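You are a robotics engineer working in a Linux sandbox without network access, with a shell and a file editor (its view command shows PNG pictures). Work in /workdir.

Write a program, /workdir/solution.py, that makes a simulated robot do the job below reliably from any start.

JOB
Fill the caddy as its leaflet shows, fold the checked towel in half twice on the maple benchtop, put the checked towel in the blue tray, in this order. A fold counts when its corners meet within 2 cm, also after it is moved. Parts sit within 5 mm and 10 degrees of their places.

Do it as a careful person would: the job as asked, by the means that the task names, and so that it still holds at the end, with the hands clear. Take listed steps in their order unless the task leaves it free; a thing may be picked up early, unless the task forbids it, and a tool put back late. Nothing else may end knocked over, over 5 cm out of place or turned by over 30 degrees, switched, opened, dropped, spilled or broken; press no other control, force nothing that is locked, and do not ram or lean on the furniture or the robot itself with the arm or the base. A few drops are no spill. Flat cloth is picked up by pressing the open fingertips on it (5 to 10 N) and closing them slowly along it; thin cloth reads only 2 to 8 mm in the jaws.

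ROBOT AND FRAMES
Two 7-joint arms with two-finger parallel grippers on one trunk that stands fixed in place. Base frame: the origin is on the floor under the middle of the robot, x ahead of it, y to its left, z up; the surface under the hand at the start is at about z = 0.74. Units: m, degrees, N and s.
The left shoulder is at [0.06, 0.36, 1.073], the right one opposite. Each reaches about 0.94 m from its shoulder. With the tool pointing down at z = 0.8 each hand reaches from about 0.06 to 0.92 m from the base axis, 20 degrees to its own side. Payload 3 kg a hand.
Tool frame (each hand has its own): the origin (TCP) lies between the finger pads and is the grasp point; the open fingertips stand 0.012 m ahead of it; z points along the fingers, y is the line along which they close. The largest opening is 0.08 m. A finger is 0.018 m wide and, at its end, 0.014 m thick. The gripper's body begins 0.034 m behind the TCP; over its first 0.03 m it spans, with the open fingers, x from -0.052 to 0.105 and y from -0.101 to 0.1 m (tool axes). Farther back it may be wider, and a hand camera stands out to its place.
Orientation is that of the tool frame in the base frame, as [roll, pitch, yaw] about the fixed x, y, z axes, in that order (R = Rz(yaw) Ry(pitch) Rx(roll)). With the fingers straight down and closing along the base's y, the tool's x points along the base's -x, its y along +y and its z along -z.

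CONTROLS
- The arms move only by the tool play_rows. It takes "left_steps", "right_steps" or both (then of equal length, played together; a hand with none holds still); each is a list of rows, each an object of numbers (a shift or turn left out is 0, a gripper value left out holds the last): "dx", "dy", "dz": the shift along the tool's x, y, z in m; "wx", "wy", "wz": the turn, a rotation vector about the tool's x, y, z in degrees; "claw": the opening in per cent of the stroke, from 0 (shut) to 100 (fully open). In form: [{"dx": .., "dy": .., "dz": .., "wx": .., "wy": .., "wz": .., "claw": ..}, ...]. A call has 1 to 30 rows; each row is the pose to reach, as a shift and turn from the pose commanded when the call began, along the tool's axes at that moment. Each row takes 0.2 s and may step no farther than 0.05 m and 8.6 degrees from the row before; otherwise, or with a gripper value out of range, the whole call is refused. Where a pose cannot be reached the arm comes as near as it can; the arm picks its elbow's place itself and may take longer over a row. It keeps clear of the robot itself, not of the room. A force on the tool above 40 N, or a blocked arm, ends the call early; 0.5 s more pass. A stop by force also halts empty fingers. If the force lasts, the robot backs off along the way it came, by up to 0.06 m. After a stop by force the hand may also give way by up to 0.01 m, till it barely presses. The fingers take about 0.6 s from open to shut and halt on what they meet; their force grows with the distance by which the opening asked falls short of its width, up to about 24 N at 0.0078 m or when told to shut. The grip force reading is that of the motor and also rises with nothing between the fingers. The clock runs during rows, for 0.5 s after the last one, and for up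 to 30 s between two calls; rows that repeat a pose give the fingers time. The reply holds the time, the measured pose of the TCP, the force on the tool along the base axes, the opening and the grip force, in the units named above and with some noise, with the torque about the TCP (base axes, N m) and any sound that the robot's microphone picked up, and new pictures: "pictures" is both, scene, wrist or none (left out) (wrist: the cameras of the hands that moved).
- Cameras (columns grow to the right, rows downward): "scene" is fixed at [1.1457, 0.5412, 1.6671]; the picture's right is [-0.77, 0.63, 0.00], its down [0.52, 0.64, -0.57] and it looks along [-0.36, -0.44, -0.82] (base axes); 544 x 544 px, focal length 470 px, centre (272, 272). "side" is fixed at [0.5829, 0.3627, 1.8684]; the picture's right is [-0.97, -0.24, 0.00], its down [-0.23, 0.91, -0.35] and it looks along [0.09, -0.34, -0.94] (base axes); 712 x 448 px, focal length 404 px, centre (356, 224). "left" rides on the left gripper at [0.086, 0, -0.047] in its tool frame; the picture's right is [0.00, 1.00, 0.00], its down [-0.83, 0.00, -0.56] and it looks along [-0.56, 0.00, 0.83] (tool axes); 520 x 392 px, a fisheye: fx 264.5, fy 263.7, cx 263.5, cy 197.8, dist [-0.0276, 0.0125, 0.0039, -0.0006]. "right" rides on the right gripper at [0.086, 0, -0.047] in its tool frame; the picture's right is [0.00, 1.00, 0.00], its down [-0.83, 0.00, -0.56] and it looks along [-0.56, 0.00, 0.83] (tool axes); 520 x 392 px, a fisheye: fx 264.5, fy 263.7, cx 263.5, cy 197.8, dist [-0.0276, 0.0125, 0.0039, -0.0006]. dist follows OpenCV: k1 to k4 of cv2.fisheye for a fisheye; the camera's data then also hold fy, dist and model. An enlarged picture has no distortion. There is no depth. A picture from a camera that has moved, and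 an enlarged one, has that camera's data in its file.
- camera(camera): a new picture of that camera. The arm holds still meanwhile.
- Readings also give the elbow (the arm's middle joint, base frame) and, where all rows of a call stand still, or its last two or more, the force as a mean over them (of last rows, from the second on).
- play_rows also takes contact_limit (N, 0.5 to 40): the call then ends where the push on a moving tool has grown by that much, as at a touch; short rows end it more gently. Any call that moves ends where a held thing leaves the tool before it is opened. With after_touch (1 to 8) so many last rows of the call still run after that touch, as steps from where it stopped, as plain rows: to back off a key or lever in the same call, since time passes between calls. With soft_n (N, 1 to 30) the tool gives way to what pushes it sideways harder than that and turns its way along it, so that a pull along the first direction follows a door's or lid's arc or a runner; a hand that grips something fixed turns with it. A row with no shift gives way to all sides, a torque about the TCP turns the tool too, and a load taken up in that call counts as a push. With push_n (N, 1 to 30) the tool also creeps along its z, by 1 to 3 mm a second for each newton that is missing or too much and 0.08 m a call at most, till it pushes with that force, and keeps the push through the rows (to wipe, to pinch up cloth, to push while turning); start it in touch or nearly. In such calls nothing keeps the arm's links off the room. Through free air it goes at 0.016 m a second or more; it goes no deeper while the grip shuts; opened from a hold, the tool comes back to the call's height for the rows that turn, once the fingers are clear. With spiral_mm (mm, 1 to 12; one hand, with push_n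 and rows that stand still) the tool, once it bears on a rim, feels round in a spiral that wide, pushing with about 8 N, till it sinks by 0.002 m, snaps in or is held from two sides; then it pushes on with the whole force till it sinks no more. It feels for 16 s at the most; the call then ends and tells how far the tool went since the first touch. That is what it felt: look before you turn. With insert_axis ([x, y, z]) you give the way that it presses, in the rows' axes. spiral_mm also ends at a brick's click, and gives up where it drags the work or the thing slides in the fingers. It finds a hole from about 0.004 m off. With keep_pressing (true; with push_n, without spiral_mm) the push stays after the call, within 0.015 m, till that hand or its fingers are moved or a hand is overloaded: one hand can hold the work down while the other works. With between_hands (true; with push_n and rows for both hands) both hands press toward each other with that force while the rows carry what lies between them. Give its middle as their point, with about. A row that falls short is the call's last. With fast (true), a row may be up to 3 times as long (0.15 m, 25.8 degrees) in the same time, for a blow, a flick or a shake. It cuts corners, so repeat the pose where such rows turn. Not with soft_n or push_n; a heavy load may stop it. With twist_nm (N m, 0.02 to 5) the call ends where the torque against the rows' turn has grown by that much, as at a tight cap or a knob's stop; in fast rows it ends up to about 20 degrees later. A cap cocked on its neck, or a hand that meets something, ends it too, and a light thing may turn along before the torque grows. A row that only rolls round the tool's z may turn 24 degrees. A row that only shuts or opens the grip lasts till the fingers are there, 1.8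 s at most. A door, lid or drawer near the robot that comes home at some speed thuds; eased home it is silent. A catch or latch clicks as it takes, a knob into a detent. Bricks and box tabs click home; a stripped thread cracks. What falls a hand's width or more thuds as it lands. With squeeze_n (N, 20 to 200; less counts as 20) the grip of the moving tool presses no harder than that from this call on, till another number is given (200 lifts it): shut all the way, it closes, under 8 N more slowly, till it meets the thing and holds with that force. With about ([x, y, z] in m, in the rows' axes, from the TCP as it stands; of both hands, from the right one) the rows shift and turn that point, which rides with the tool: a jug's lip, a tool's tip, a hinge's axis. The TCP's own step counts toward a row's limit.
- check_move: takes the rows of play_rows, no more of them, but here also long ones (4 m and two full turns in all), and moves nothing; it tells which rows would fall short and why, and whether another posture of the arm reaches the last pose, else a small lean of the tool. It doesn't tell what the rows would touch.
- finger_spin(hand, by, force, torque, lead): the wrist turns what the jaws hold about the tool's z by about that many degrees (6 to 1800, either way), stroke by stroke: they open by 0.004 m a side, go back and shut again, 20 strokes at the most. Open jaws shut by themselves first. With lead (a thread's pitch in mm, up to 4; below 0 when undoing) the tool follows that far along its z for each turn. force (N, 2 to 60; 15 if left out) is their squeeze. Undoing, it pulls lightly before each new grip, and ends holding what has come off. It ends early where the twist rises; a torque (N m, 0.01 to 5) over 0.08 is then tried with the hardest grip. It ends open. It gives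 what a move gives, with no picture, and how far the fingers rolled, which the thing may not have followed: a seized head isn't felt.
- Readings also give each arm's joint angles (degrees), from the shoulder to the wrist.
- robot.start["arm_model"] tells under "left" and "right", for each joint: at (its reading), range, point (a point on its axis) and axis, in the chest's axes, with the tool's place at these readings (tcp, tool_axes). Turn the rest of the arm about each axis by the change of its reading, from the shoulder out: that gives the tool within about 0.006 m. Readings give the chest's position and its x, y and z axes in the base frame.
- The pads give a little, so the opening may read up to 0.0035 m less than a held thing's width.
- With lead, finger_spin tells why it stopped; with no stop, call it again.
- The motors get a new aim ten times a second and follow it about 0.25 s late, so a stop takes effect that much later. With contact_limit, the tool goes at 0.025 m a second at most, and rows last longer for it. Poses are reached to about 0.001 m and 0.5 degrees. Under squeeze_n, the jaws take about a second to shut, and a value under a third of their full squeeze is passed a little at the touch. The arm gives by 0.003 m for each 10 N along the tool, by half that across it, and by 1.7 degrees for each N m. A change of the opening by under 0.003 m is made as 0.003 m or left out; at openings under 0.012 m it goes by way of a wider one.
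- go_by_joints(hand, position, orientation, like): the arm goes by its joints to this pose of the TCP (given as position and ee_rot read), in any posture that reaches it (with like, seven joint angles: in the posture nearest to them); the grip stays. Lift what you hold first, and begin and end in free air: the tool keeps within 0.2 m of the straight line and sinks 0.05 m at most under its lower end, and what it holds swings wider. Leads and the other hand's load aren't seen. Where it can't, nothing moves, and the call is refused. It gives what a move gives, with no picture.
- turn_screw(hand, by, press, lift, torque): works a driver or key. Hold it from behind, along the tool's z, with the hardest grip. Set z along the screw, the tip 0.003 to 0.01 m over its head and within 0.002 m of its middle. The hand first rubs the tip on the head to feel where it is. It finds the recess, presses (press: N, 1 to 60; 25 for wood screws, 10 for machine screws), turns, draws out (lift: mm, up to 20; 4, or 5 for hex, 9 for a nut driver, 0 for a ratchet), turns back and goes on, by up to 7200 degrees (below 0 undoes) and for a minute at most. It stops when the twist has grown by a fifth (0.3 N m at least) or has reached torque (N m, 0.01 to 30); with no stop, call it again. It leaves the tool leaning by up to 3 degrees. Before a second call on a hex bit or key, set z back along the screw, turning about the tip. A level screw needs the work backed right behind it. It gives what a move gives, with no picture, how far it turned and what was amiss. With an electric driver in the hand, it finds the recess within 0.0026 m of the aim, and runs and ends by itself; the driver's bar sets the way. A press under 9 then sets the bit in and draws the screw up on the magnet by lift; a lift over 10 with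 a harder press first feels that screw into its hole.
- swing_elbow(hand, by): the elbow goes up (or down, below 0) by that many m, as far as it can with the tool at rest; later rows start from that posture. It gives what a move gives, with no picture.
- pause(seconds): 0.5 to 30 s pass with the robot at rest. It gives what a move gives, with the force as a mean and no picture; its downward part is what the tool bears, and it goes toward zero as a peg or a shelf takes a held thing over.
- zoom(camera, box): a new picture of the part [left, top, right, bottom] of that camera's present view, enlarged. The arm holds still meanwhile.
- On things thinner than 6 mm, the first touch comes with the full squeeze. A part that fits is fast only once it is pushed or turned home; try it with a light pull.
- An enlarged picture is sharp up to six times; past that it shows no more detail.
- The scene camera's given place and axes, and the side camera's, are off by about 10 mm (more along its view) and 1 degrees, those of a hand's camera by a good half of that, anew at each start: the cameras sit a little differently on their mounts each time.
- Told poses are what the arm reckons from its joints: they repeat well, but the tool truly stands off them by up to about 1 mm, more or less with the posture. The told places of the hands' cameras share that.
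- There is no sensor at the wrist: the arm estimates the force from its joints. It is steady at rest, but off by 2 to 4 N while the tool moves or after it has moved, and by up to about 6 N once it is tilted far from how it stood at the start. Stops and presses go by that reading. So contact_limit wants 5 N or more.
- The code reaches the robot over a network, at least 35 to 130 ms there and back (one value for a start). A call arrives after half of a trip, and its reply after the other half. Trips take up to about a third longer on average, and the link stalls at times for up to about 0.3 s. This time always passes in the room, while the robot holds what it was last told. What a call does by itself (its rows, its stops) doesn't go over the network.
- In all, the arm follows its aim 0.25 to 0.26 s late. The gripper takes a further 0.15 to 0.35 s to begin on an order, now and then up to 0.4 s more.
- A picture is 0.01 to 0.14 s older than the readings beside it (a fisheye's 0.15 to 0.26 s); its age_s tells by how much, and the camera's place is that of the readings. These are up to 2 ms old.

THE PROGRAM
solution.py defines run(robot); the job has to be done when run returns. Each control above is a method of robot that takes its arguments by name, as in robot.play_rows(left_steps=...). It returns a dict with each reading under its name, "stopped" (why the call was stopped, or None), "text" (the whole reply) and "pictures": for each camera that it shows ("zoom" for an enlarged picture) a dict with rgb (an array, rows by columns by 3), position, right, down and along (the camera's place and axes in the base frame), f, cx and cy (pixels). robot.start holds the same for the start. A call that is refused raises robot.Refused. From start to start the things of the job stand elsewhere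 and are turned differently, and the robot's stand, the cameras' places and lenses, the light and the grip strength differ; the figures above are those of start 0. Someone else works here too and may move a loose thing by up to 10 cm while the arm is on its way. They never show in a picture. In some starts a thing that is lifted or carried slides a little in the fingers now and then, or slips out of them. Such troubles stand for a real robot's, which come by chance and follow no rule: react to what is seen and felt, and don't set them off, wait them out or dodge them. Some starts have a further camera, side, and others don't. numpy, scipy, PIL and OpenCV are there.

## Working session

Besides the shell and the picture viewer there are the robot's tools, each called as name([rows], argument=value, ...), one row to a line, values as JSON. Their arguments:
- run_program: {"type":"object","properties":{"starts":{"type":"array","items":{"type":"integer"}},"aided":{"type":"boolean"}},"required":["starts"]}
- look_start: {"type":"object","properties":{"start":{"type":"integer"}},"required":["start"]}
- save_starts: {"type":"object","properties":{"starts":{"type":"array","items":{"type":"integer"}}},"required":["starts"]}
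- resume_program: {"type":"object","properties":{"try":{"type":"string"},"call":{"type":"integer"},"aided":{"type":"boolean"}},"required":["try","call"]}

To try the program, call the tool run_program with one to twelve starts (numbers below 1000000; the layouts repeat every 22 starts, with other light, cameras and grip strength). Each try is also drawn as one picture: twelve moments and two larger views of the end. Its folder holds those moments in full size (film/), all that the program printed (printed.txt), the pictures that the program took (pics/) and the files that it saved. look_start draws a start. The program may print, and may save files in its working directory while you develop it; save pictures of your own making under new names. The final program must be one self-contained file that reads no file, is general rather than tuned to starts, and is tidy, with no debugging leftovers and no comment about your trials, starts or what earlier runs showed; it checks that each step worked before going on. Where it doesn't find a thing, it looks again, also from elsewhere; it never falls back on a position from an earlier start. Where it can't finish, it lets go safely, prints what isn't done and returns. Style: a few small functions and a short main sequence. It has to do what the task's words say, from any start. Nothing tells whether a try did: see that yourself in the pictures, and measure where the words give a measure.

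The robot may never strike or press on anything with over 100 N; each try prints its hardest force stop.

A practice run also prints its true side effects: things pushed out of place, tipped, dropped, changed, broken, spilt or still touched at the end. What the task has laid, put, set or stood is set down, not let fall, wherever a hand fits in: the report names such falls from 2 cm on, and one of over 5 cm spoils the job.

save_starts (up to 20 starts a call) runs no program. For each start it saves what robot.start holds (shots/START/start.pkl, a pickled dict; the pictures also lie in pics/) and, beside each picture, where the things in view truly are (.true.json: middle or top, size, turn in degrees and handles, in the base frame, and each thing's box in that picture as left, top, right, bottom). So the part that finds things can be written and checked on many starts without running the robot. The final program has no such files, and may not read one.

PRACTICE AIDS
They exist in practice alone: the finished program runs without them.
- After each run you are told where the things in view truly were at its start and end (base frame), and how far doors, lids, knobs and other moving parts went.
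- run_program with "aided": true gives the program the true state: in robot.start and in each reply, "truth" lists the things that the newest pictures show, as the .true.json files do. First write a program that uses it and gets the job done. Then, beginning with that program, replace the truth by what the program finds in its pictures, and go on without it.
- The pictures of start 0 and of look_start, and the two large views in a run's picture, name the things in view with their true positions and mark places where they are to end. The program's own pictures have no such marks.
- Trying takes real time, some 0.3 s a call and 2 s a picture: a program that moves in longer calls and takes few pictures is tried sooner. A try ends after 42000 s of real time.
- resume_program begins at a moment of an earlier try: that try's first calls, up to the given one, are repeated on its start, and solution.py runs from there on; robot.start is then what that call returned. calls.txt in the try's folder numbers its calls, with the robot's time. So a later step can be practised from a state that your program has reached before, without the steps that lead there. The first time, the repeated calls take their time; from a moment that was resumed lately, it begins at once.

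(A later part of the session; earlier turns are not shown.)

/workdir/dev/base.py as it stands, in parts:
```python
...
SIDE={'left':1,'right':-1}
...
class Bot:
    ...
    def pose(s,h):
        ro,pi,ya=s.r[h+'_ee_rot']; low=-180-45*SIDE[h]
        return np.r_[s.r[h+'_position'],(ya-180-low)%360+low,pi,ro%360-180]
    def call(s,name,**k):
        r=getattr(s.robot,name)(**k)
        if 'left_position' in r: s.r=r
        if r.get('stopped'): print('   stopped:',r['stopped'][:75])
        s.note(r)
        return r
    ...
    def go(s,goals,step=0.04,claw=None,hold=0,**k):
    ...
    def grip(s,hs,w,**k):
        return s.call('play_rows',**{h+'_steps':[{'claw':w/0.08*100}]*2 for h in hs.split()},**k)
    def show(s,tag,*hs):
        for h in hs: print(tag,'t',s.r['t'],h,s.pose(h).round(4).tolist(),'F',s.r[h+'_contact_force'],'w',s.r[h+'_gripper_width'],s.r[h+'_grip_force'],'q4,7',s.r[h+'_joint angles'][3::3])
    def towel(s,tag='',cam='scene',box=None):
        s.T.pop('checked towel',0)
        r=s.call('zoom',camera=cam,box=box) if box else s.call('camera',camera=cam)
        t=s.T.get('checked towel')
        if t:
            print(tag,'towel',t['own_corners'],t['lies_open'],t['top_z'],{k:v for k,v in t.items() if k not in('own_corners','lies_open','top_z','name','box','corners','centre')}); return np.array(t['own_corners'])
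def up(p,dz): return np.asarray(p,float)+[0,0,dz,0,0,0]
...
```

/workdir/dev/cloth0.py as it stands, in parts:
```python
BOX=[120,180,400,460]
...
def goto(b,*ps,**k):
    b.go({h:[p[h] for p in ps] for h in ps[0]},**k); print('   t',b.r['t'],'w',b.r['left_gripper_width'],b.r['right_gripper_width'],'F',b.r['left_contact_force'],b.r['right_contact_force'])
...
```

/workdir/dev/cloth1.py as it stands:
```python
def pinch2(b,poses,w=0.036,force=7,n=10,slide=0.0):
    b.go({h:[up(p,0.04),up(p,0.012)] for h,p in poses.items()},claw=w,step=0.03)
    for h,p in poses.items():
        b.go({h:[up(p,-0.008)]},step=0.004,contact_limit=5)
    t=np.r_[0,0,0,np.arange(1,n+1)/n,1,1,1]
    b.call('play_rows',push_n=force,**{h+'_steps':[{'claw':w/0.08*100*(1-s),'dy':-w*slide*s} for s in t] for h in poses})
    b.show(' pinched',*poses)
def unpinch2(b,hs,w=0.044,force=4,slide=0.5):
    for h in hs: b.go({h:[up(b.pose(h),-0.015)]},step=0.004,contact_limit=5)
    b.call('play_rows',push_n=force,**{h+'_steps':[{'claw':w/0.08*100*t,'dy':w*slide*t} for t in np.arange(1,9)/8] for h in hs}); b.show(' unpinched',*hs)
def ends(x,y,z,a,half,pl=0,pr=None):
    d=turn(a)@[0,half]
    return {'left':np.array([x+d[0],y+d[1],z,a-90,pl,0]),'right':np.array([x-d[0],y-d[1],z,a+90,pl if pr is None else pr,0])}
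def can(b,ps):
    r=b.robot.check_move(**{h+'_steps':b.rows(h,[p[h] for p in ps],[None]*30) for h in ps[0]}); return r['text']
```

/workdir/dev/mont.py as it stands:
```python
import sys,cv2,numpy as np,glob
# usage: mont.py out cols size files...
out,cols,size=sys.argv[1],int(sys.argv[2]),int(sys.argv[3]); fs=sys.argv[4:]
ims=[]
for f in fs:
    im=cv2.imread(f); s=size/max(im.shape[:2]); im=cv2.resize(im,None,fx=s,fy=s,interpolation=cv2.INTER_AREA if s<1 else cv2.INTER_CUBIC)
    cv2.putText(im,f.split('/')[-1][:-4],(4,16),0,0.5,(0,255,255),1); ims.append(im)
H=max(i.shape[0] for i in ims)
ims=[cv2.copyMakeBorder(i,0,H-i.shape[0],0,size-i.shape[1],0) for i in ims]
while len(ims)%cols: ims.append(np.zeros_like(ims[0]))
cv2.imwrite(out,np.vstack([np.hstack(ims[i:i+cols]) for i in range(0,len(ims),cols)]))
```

```bash
cd /workdir && head -8 runs/022_start0/printed.txt | cut -c1-200; tail -4 runs/022_start0/calls.txt; python dev/mont.py view/z.png 5 330 $(ls runs/022_start0/pics/*.png | tail -10)
```

```text
0 towel [[0.588, 0.21, 0.744], [0.809, 0.107, 0.763], [0.916, -0.11, 0.741], [0.9, 0.207, 0.741]] 0.65 0.763 {}
   stopped: stopped in row 5 (right hand): the force on the tool changed by as much as 
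 pinched t 132.8 right [0.6312, 0.1792, 0.7536, 0.0, 0.2, -0.5] F [0.6, 3.2, 7.2] w 0.0023 16.5 q4,7 [49.8, 44.1]
   t 135.1 w 0.0799 0.0023 F [1.1, -0.3, -1.2] [-0.8, 0.0, 0.1]
1 towel [[0.53, 0.122, 0.768], [0.775, 0.124, 0.743], [0.923, -0.102, 0.741], [0.798, 0.253, 0.741]] 0.64 0.787 {}
a 26.049660764953035
[   0.77431942    0.20580646    0.753      -153.95033924    0.
    0.        ] [0.65262929]
115 174.7 s play_rows
116 177.2 s play_rows
117 177.3 s zoom
118 177.4 s zoom
```

View /workdir/view/z.png

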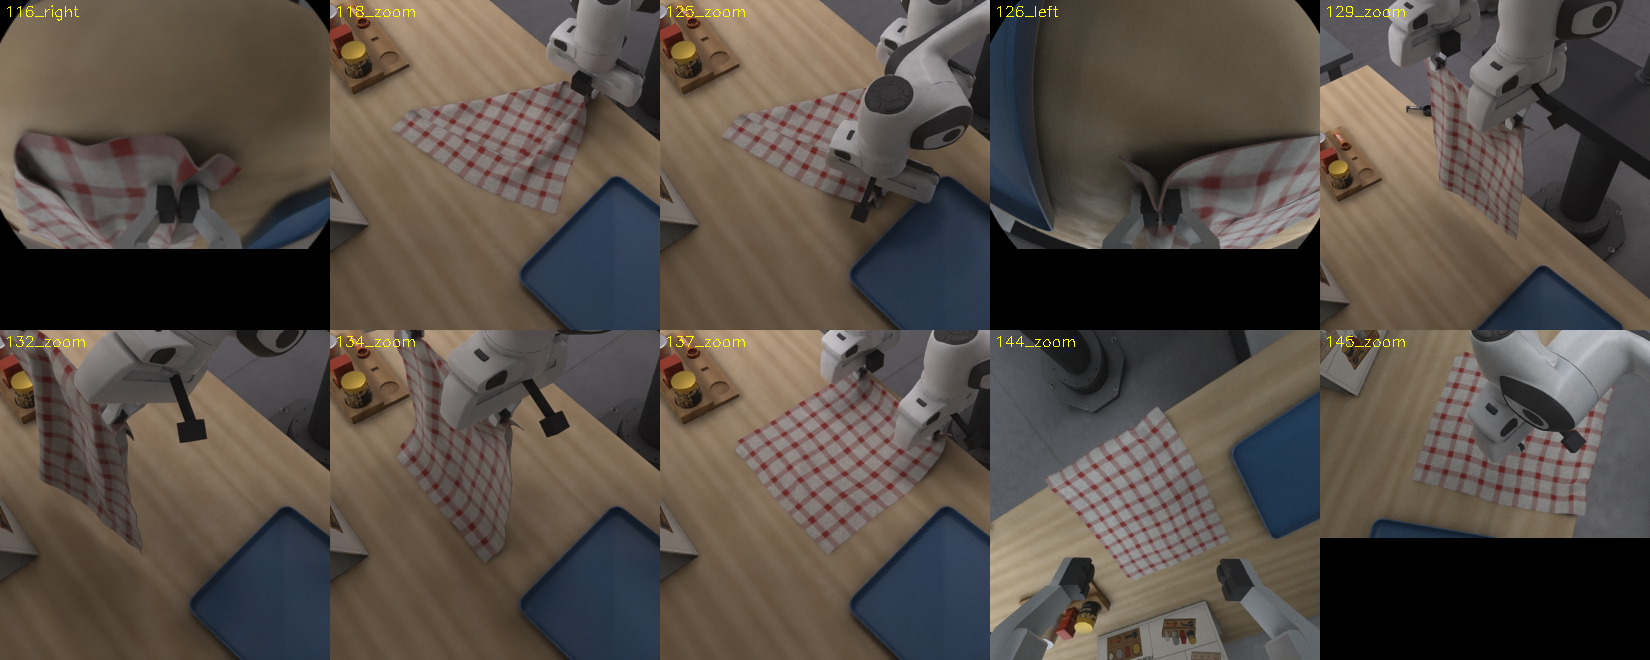

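```bash
cd /workdir
cat > dev/e18.py <<'E'
def face(h,x,y,z,tilt): return np.array([x,y,z,-90*SIDE[h],0,-tilt*SIDE[h]])
def run(robot):
    b=Bot(robot); t0=time.time()
    c=b.towel('0','scene',BOX); S=0.016; GX=0.524
    Y={'left':c[3,1]-S,'right':c[0,1]+S}; depth={'left':GX-c[3,0],'right':GX-c[0,0]}
    P=lambda x,z,t:{h:face(h,x,Y[h],z,t) for h in SIDE}
    goto(b,P(0.5,0.92,30),P(0.46,0.76,75),claw=0.045)
    b.call('camera',camera='right');b.call('camera',camera='left')
    goto(b,P(0.49,0.742,75),P(GX,0.738,75),step=0.01); b.show('at',*SIDE)
    b.call('camera',camera='right');b.call('camera',camera='left')
    b.grip('left right',0); b.show('grip',*SIDE)
    b.towel('1','scene',BOX); b.call('camera',camera='right');b.call('camera',camera='left')
    goto(b,P(0.53,0.80,60),P(0.55,0.95,20),P(0.48,1.12,0),P(0.48,0.93,0),step=0.025)
    b.towel('2','scene',BOX)
    goto(b,P(0.62,0.90,0),P(0.78,0.86,0),step=0.015)
    c=b.towel('3','scene',BOX); b.call('camera',camera='right');b.call('camera',camera='left')
    goto(b,P(0.80,0.85,0),step=0.01)
    c=b.towel('3','scene',BOX)
    goto(b,P(0.82,0.84,0),step=0.01)
    c=b.towel('3','scene',BOX)
    goto(b,P(0.72,0.88,0),P(0.62,0.86,20),P(0.56,0.81,55),step=0.015)
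    c=b.towel('4','scene',BOX); b.call('camera',camera='right');b.call('camera',camera='left')
    G={'left':face('left',c[2,0]+depth['left'],c[2,1]-S,0.748,75),'right':face('right',c[1,0]+depth['right'],c[1,1]+S,0.748,75)}; print(G)
    goto(b,{h:up(G[h],0.02) for h in G},{h:up(G[h],0.008) for h in G},step=0.01)
    b.towel('5','scene',BOX); b.call('camera',camera='right');b.call('camera',camera='left')
    b.grip('left right',0.012)
    goto(b,{h:b.pose(h)+[-0.05,0,0.005,0,0,0] for h in SIDE},step=0.01)
    b.towel('6','scene',BOX); b.call('camera',camera='right');b.call('camera',camera='left')
    print(time.time()-t0,b.r['t'])
E
cat dev/base.py dev/cloth0.py dev/cloth1.py dev/e18.py > solution.py
```

```text
(no output)
```

resume_program(try="022_start0", call=116, aided=true)

```text
start 0: the program ran to its end; ended at 214 s after 34 calls; force stops 0; side effects: none; picture: runs/023_start0/film.png
truly, at the start (base frame, m): seasoning caddy middle [0.854, -0.351, 0.753], turned -96.0 degrees; wholegrain mustard pot middle [0.711, -0.284, 0.778], turned -96.0 degrees; cayenne tin middle [0.701, -0.11, 0.779], turned -48.0 degrees; cornstarch shaker middle [0.715, -0.362, 0.783], turned -67.0 degrees; small salt shaker middle [0.79, -0.112, 0.774], turned -52.0 degrees; tablespoon scoop middle [0.592, -0.322, 0.75], turned -74.0 degrees; teaspoon scoop middle [0.576, -0.168, 0.748], turned -74.0 degrees; checked towel middle [0.767, 0.066, 0.745], its own corners [[0.588, 0.21, 0.744], [0.809, 0.107, 0.763], [0.916, -0.11, 0.741], [0.9, 0.207, 0.741]], 65% lying open; maple benchtop top [0.93, 0.0, 0.74], turned -90.0 degrees; linen tray top [0.786, 0.396, 0.744], turned -85.0 degrees; blue tray middle [0.786, 0.396, 0.75], turned -85.0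 degrees
truly, at the end (base frame, m): seasoning caddy middle [0.854, -0.351, 0.753], turned -96.0 degrees; wholegrain mustard pot middle [0.891, -0.264, 0.784], turned -88.0 degrees; cayenne tin middle [0.887, -0.328, 0.785], turned -95.0 degrees; cornstarch shaker middle [0.882, -0.389, 0.789], turned -65.0 degrees; small salt shaker middle [0.875, -0.454, 0.78], turned -45.0 degrees; tablespoon scoop middle [0.542, -0.371, 0.75], turned -48.0 degrees; teaspoon scoop middle [0.81, -0.409, 0.754], turned -95.0 degrees; checked towel middle [0.582, 0.049, 0.737], its own corners [[0.507, -0.112, 0.719], [0.508, -0.105, 0.708], [0.524, 0.195, 0.678], [0.508, 0.2, 0.72]], 44% lying open; maple benchtop top [0.93, 0.0, 0.74], turned -90.0 degrees; linen tray top [0.786, 0.396, 0.744], turned -85.0 degrees; blue tray middle [0.786, 0.396, 0.75], turned -85.0 degrees
0 towel [[0.513, -0.126, 0.737], [0.869, -0.102, 0.741], [0.889, 0.198, 0.741], [0.513, 0.179, 0.734]] 1.0 0.748 {}
   t 182.5 w 0.0449 0.0449 F [1.1, 0.5, -1.8] [0.4, 1.1, 1.6]
   t 184.9 w 0.0449 0.0449 F [-2.2, -0.9, -1.6] [2.5, 1.8, -0.3]
at t 184.9 left [0.524, 0.1629, 0.7379, -90.0, 0.2, -74.9] F [-2.2, -0.9, -1.6] w 0.0449 0.0 q4,7 [140.4, 87.8]
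at t 184.9 right [0.5235, -0.1115, 0.7372, 90.0, -0.2, 75.2] F [2.5, 1.8, -0.3] w 0.0449 0.1 q4,7 [136.6, 77.0]
grip t 187.4 left [0.5193, 0.1628, 0.7407, -90.0, -0.2, -75.1] F [-12.2, 2.3, 7.6] w 0.0079 24.2 q4,7 [141.1, 87.5]
grip t 187.4 right [0.5189, -0.1106, 0.7419, 89.8, -0.2, 75.5] F [-12.8, -2.7, 15.9] w 0.004 24.1 q4,7 [137.4, 77.0]
1 towel [[0.507, -0.125, 0.745], [0.868, -0.101, 0.741], [0.886, 0.2, 0.741], [0.505, 0.178, 0.741]] 1.0 0.747 {}
   t 193.8 w 0.002 0.002 F [0.6, 0.1, -0.1] [-2.4, 1.2, 0.8]
2 towel [[0.485, -0.124, 0.936], [0.478, -0.093, 0.565], [0.5, 0.203, 0.559], [0.485, 0.179, 0.941]] 0.11 0.941 {}
   t 198.7 w 0.002 0.002 F [0.1, -0.3, -1.2] [-2.7, -0.1, -0.8]
3 towel [[0.779, -0.125, 0.87], [0.506, -0.103, 0.677], [0.521, 0.197, 0.668], [0.78, 0.178, 0.872]] 0.7 0.872 {}
   t 200.1 w 0.002 0.002 F [-0.2, 0.2, -1.7] [-1.8, 1.1, 0.3]
3 towel [[0.801, -0.125, 0.86], [0.507, -0.105, 0.709], [0.522, 0.197, 0.695], [0.8, 0.177, 0.862]] 0.77 0.862 {}
   t 201.4 w 0.002 0.002 F [0.5, 1.0, 0.3] [-1.3, 0.6, 2.5]
3 towel [[0.819, -0.124, 0.85], [0.51, -0.106, 0.726], [0.519, 0.198, 0.711], [0.819, 0.178, 0.853]] 0.81 0.853 {}
   t 207.2 w 0.002 0.002 F [1.8, 0.7, -1.4] [1.1, 0.6, -1.0]
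4 towel [[0.552, -0.126, 0.816], [0.509, -0.106, 0.727], [0.515, 0.198, 0.713], [0.55, 0.178, 0.818]] 0.51 0.818 {}
{'left': array([  0.526,   0.182,   0.748, -90.   ,   0.   , -75.   ]), 'right': array([ 0.52 , -0.09 ,  0.748, 90.   ,  0.   , 75.   ])}
   t 209.8 w 0.002 0.002 F [0.0, 1.4, 9.2] [0.3, 1.4, 2.6]
5 towel [[0.51, -0.104, 0.759], [0.514, -0.103, 0.719], [0.507, 0.2, 0.699], [0.514, 0.197, 0.763]] 0.47 0.763 {}
   t 214.2 w 0.0119 0.0119 F [3.1, 0.9, -2.4] [0.8, -1.1, 1.7]
6 towel [[0.506, -0.112, 0.72], [0.508, -0.105, 0.709], [0.525, 0.195, 0.678], [0.508, 0.2, 0.72]] 0.44 0.758 {}
157.85271000862122 214.2
```

```bash
cd /workdir && head -12 runs/023_start0/printed.txt | cut -c1-200; tail -4 runs/023_start0/calls.txt; python dev/mont.py view/z.png 6 300 $(ls runs/023_start0/pics/*.png | tail -22)
```

```text
0 towel [[0.513, -0.126, 0.737], [0.869, -0.102, 0.741], [0.889, 0.198, 0.741], [0.513, 0.179, 0.734]] 1.0 0.748 {}
   t 182.5 w 0.0449 0.0449 F [1.1, 0.5, -1.8] [0.4, 1.1, 1.6]
   t 184.9 w 0.0449 0.0449 F [-2.2, -0.9, -1.6] [2.5, 1.8, -0.3]
at t 184.9 left [0.524, 0.1629, 0.7379, -90.0, 0.2, -74.9] F [-2.2, -0.9, -1.6] w 0.0449 0.0 q4,7 [140.4, 87.8]
at t 184.9 right [0.5235, -0.1115, 0.7372, 90.0, -0.2, 75.2] F [2.5, 1.8, -0.3] w 0.0449 0.1 q4,7 [136.6, 77.0]
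grip t 187.4 left [0.5193, 0.1628, 0.7407, -90.0, -0.2, -75.1] F [-12.2, 2.3, 7.6] w 0.0079 24.2 q4,7 [141.1, 87.5]
grip t 187.4 right [0.5189, -0.1106, 0.7419, 89.8, -0.2, 75.5] F [-12.8, -2.7, 15.9] w 0.004 24.1 q4,7 [137.4, 77.0]
1 towel [[0.507, -0.125, 0.745], [0.868, -0.101, 0.741], [0.886, 0.2, 0.741], [0.505, 0.178, 0.741]] 1.0 0.747 {}
   t 193.8 w 0.002 0.002 F [0.6, 0.1, -0.1] [-2.4, 1.2, 0.8]
2 towel [[0.485, -0.124, 0.936], [0.478, -0.093, 0.565], [0.5, 0.203, 0.559], [0.485, 0.179, 0.941]] 0.11 0.941 {}
   t 198.7 w 0.002 0.002 F [0.1, -0.3, -1.2] [-2.7, -0.1, -0.8]
3 towel [[0.779, -0.125, 0.87], [0.506, -0.103, 0.677], [0.521, 0.197, 0.668], [0.78, 0.178, 0.872]] 0.7 0.872 {}
147 214.2 s play_rows
148 214.2 s zoom
149 214.3 s camera
150 214.4 s camera
```

View /workdir/view/z.png

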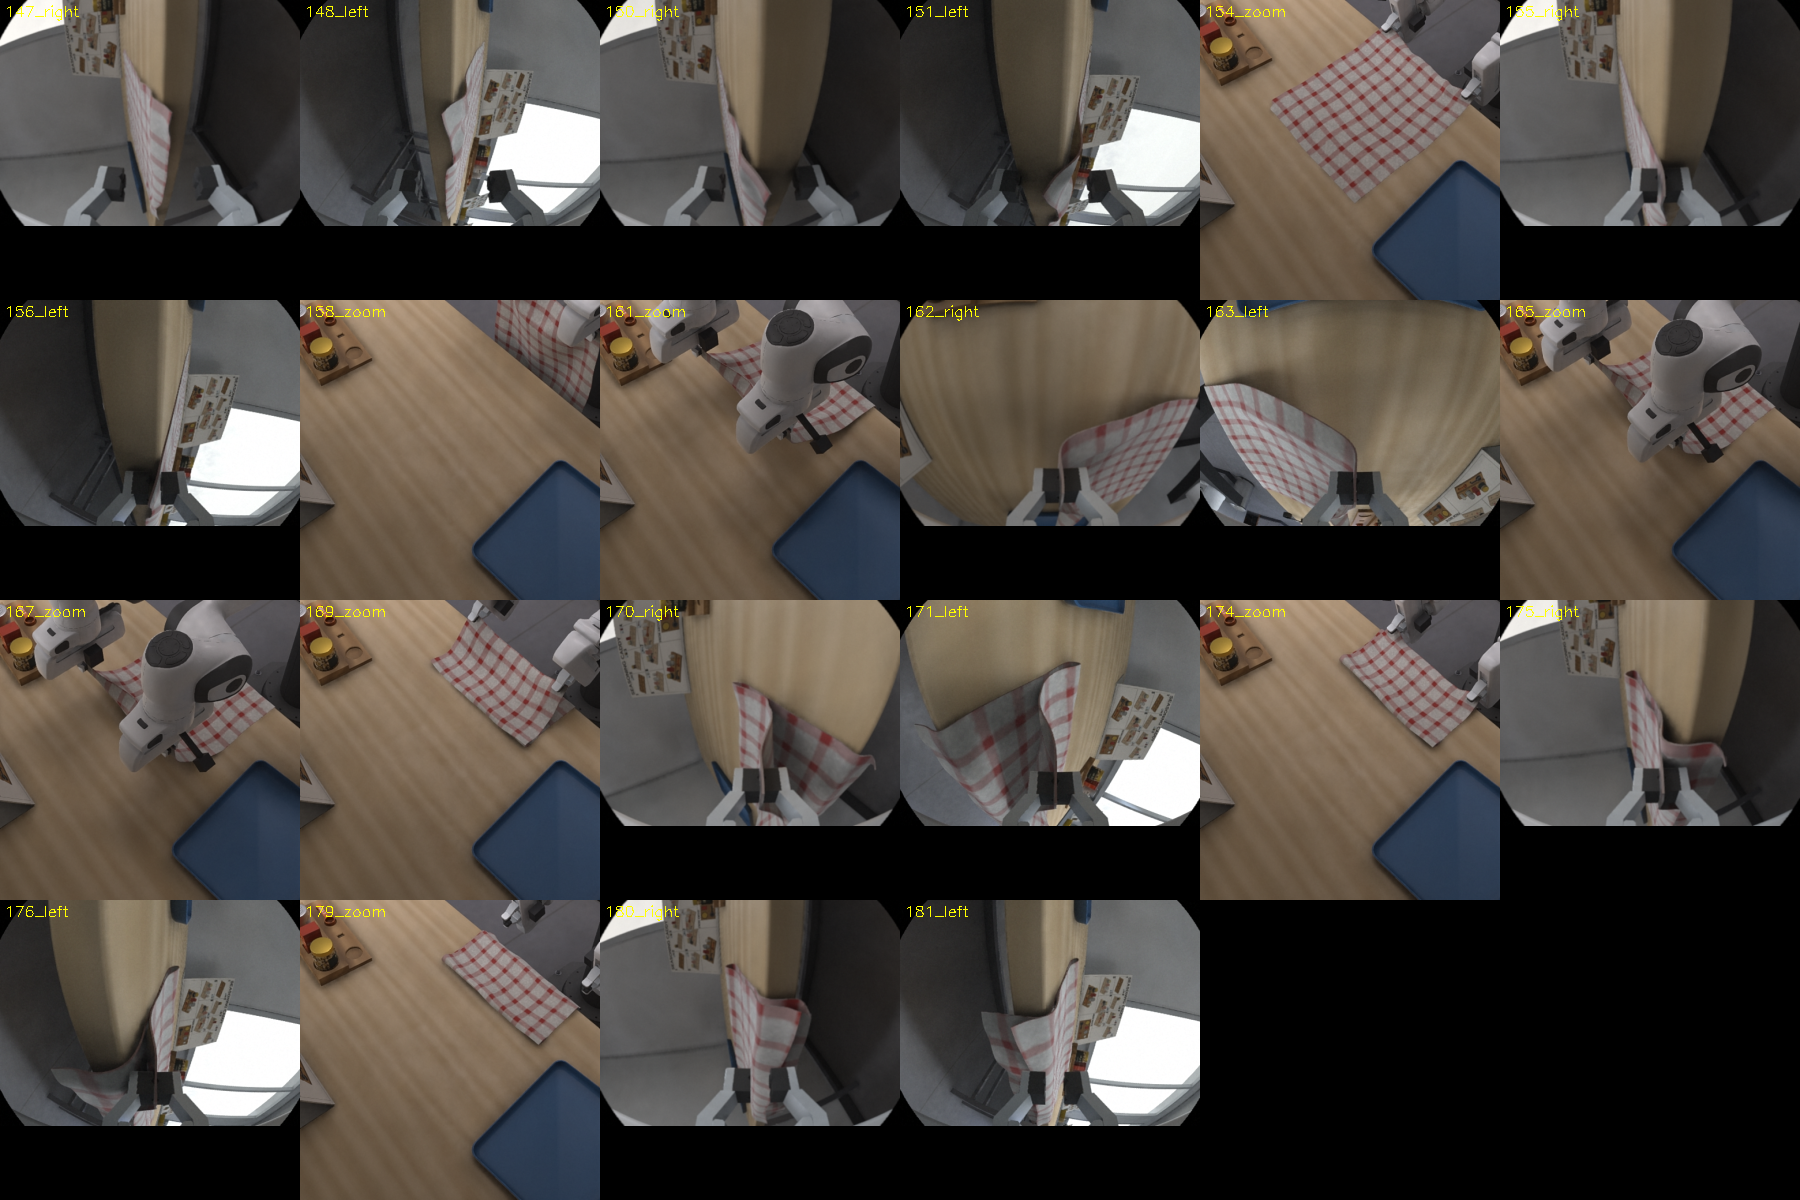

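```bash
cd /workdir && cat > dev/e19.py <<'E'
def face(h,x,y,z,tilt): return np.array([x,y,z,-90*SIDE[h],0,-tilt*SIDE[h]])
def run(robot):
    b=Bot(robot); t0=time.time()
    goto(b,{'right':face('right',0.5,-0.22,0.9,40)},{'right':face('right',0.5,-0.22,0.72,90)},claw=0)
    for z in (0.72,0.744):
        goto(b,{'right':face('right',0.515,-0.22,z,90)})
        b.go({'right':[face('right',0.545,-0.22,z,90)]},step=0.002,contact_limit=6); b.call('pause',seconds=0.5); b.show('touch','right')
        goto(b,{'right':face('right',0.51,-0.22,z,90)})
    c=b.towel('0','scene',BOX); S=0.016; GX=0.520
    Y={'left':c[3,1]-S,'right':c[0,1]+S}; depth={'left':GX-c[3,0],'right':GX-c[0,0]}
    P=lambda x,z,t:{h:face(h,x,Y[h],z,t) for h in SIDE}
    goto(b,P(0.48,0.85,50),P(0.46,0.76,75),claw=0.045)
    goto(b,P(0.49,0.745,75),P(GX,0.743,75),step=0.01)
    b.grip('left right',0); b.show('grip',*SIDE)
    b.towel('1','scene',BOX)
    goto(b,P(0.53,0.80,60),P(0.55,0.95,20),P(0.48,1.12,0),P(0.48,0.93,0),step=0.03)
    goto(b,P(0.62,0.90,0),P(0.78,0.86,5),P(0.83,0.84,15),step=0.02)
    X={'left':0.83,'right':0.83}
    for i in range(3):
        c=b.towel('3','scene',BOX); b.call('camera',camera='right');b.call('camera',camera='left')
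        over={h:np.hypot(0.54-c[k,0],0.742-c[k,2]) for h,k in(('left',2),('right',1))}; print(over)
        if max(over.values())<0.026: break
        X={h:X[h]+max(over[h]-0.023,0) for h in SIDE}
        goto(b,{h:face(h,X[h],Y[h],0.84,18) for h in SIDE},step=0.008)
    goto(b,P(0.73,0.88,0),P(0.63,0.86,20),P(0.57,0.82,45),step=0.02)
    c=b.towel('4','scene',BOX); b.call('camera',camera='right');b.call('camera',camera='left')
    G={'left':face('left',c[2,0]+depth['left']+0.002,c[2,1]-S,0.768,45),'right':face('right',c[1,0]+depth['right']+0.002,c[1,1]+S,0.768,45)}; print(G)
    goto(b,{h:G[h]+[0.005,0,0.015,0,0,0] for h in G},G,step=0.01)
    b.towel('5','scene',BOX); b.call('camera',camera='right');b.call('camera',camera='left')
    b.grip('left right',0.012)
    b.towel('5','scene',BOX)
    goto(b,{h:b.pose(h)+[-0.03,0,0.02,0,0,0] for h in SIDE},step=0.008)
    b.towel('6','scene',BOX); b.call('camera',camera='right');b.call('camera',camera='left')
    print(time.time()-t0,b.r['t'])
E
cat dev/base.py dev/cloth0.py dev/cloth1.py dev/e19.py > solution.py
```

```text
(no output)
```

resume_program(try="022_start0", call=116, aided=true)

```text
start 0: the program ran to its end; ended at 222 s after 37 calls; force stops 0; side effects: none; picture: runs/024_start0/film.png
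truly, at the start (base frame, m): seasoning caddy middle [0.854, -0.351, 0.753], turned -96.0 degrees; wholegrain mustard pot middle [0.711, -0.284, 0.778], turned -96.0 degrees; cayenne tin middle [0.701, -0.11, 0.779], turned -48.0 degrees; cornstarch shaker middle [0.715, -0.362, 0.783], turned -67.0 degrees; small salt shaker middle [0.79, -0.112, 0.774], turned -52.0 degrees; tablespoon scoop middle [0.592, -0.322, 0.75], turned -74.0 degrees; teaspoon scoop middle [0.576, -0.168, 0.748], turned -74.0 degrees; checked towel middle [0.767, 0.066, 0.745], its own corners [[0.588, 0.21, 0.744], [0.809, 0.107, 0.763], [0.916, -0.11, 0.741], [0.9, 0.207, 0.741]], 65% lying open; maple benchtop top [0.93, 0.0, 0.74], turned -90.0 degrees; linen tray top [0.786, 0.396, 0.744], turned -85.0 degrees; blue tray middle [0.786, 0.396, 0.75], turned -85.0 degrees
truly, at the end (base frame, m): seasoning caddy middle [0.854, -0.351, 0.753], turned -96.0 degrees; wholegrain mustard pot middle [0.891, -0.264, 0.784], turned -88.0 degrees; cayenne tin middle [0.887, -0.328, 0.785], turned -95.0 degrees; cornstarch shaker middle [0.882, -0.389, 0.789], turned -65.0 degrees; small salt shaker middle [0.875, -0.454, 0.78], turned -45.0 degrees; tablespoon scoop middle [0.542, -0.371, 0.75], turned -48.0 degrees; teaspoon scoop middle [0.81, -0.409, 0.754], turned -95.0 degrees; checked towel middle [0.605, 0.048, 0.742], its own corners [[0.519, -0.114, 0.759], [0.533, -0.107, 0.751], [0.505, 0.198, 0.733], [0.514, 0.198, 0.738]], 51% lying open; maple benchtop top [0.93, 0.0, 0.74], turned -90.0 degrees; linen tray top [0.786, 0.396, 0.744], turned -85.0 degrees; blue tray middle [0.786, 0.396, 0.75], turned -85.0 degrees
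ged by as much as 
touch t 184.8 right [0.5178, -0.2201, 0.7198, 89.9, 0.0, 90.0] F [0.0, 1.6, 1.5] w 0.0 19.1 q4,7 [141.9, 88.1]
   t 185.5 w 0.0799 0.0 F [1.3, -0.1, 0.3] [-0.4, 0.3, 1.8]
   t 186.3 w 0.0799 0.0 F [1.9, 0.2, -0.2] [-0.2, 0.4, 1.2]
   stopped: stopped in row 4 (right hand): the force on the tool changed by as much as 
touch t 188.7 right [0.5179, -0.2197, 0.7441, 89.9, 0.0, 90.0] F [0.2, 0.8, 1.6] w 0.0 18.9 q4,7 [144.8, 88.9]
   t 189.5 w 0.0799 0.0 F [1.9, 0.3, -0.3] [-0.4, 1.1, 1.5]
0 towel [[0.513, -0.126, 0.737], [0.869, -0.102, 0.741], [0.889, 0.198, 0.741], [0.513, 0.179, 0.734]] 1.0 0.748 {}
   t 194.6 w 0.0449 0.0449 F [2.4, 0.5, -2.2] [0.2, -0.6, 1.7]
   t 196.9 w 0.0449 0.0449 F [1.3, 0.2, -3.2] [2.0, 1.3, 2.4]
grip t 198.7 left [0.5186, 0.1631, 0.7436, -89.9, -0.1, -75.0] F [-1.7, -0.6, 1.6] w 0.0026 23.7 q4,7 [141.3, 89.3]
grip t 198.7 right [0.5185, -0.11, 0.7439, 90.0, 0.0, 75.1] F [-2.2, 0.2, 4.9] w 0.0023 23.5 q4,7 [137.3, 79.6]
1 towel [[0.511, -0.125, 0.746], [0.869, -0.102, 0.741], [0.889, 0.198, 0.741], [0.51, 0.179, 0.746]] 1.0 0.748 {}
   t 204.4 w 0.002 0.002 F [0.9, -0.1, -0.2] [-0.1, -1.1, -1.2]
   t 209.2 w 0.002 0.002 F [0.9, 0.6, -1.2] [-0.6, 0.4, -0.5]
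3 towel [[0.827, -0.127, 0.846], [0.52, -0.11, 0.749], [0.509, 0.195, 0.737], [0.827, 0.179, 0.847]] 0.85 0.847 {}
{'left': np.float64(0.03140063693621519), 'right': np.float64(0.021189620100417108)}
   t 210.4 w 0.002 0.002 F [-0.1, 0.7, -0.9] [-0.6, -0.1, 0.8]
3 towel [[0.828, -0.126, 0.848], [0.529, -0.109, 0.751], [0.517, 0.197, 0.742], [0.835, 0.179, 0.848]] 0.86 0.848 {}
{'left': np.float64(0.02300000000000002), 'right': np.float64(0.014212670403551907)}
   t 215.7 w 0.002 0.002 F [1.2, 0.1, -1.7] [0.7, -1.4, 0.7]
4 towel [[0.564, -0.125, 0.824], [0.529, -0.109, 0.751], [0.517, 0.197, 0.742], [0.564, 0.178, 0.824]] 0.53 0.824 {}
{'left': array([  0.526,   0.181,   0.768, -90.   ,   0.   , -45.   ]), 'right': array([ 0.538, -0.093,  0.768, 90.   ,  0.   , 45.   ])}
   t 218.2 w 0.002 0.002 F [0.8, -0.3, -1.3] [-1.8, -0.3, 2.2]
5 towel [[0.533, -0.108, 0.773], [0.533, -0.107, 0.751], [0.507, 0.198, 0.729], [0.52, 0.197, 0.774]] 0.5 0.774 {}
5 towel [[0.527, -0.109, 0.774], [0.533, -0.107, 0.751], [0.506, 0.198, 0.731], [0.52, 0.193, 0.771]] 0.51 0.774 {}
   t 221.5 w 0.0119 0.0119 F [1.7, -1.3, -3.0] [-0.9, 0.9, 2.2]
6 towel [[0.519, -0.114, 0.759], [0.533, -0.107, 0.751], [0.505, 0.198, 0.733], [0.514, 0.198, 0.738]] 0.51 0.759 {}
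142.31721663475037 221.5
```

```bash
cd /workdir && head -18 runs/024_start0/printed.txt | grep -v '^   t' | cut -c1-200; tail -4 runs/024_start0/calls.txt; python dev/mont.py view/z.png 5 340 $(ls runs/024_start0/pics/*.png | tail -13)
```

```text
   stopped: stopped in row 5 (right hand): the force on the tool changed by as much as 
touch t 184.8 right [0.5178, -0.2201, 0.7198, 89.9, 0.0, 90.0] F [0.0, 1.6, 1.5] w 0.0 19.1 q4,7 [141.9, 88.1]
   stopped: stopped in row 4 (right hand): the force on the tool changed by as much as 
touch t 188.7 right [0.5179, -0.2197, 0.7441, 89.9, 0.0, 90.0] F [0.2, 0.8, 1.6] w 0.0 18.9 q4,7 [144.8, 88.9]
0 towel [[0.513, -0.126, 0.737], [0.869, -0.102, 0.741], [0.889, 0.198, 0.741], [0.513, 0.179, 0.734]] 1.0 0.748 {}
grip t 198.7 left [0.5186, 0.1631, 0.7436, -89.9, -0.1, -75.0] F [-1.7, -0.6, 1.6] w 0.0026 23.7 q4,7 [141.3, 89.3]
grip t 198.7 right [0.5185, -0.11, 0.7439, 90.0, 0.0, 75.1] F [-2.2, 0.2, 4.9] w 0.0023 23.5 q4,7 [137.3, 79.6]
1 towel [[0.511, -0.125, 0.746], [0.869, -0.102, 0.741], [0.889, 0.198, 0.741], [0.51, 0.179, 0.746]] 1.0 0.748 {}
3 towel [[0.827, -0.127, 0.846], [0.52, -0.11, 0.749], [0.509, 0.195, 0.737], [0.827, 0.179, 0.847]] 0.85 0.847 {}
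150 221.5 s play_rows
151 221.6 s zoom
152 221.8 s camera
153 221.9 s camera
```

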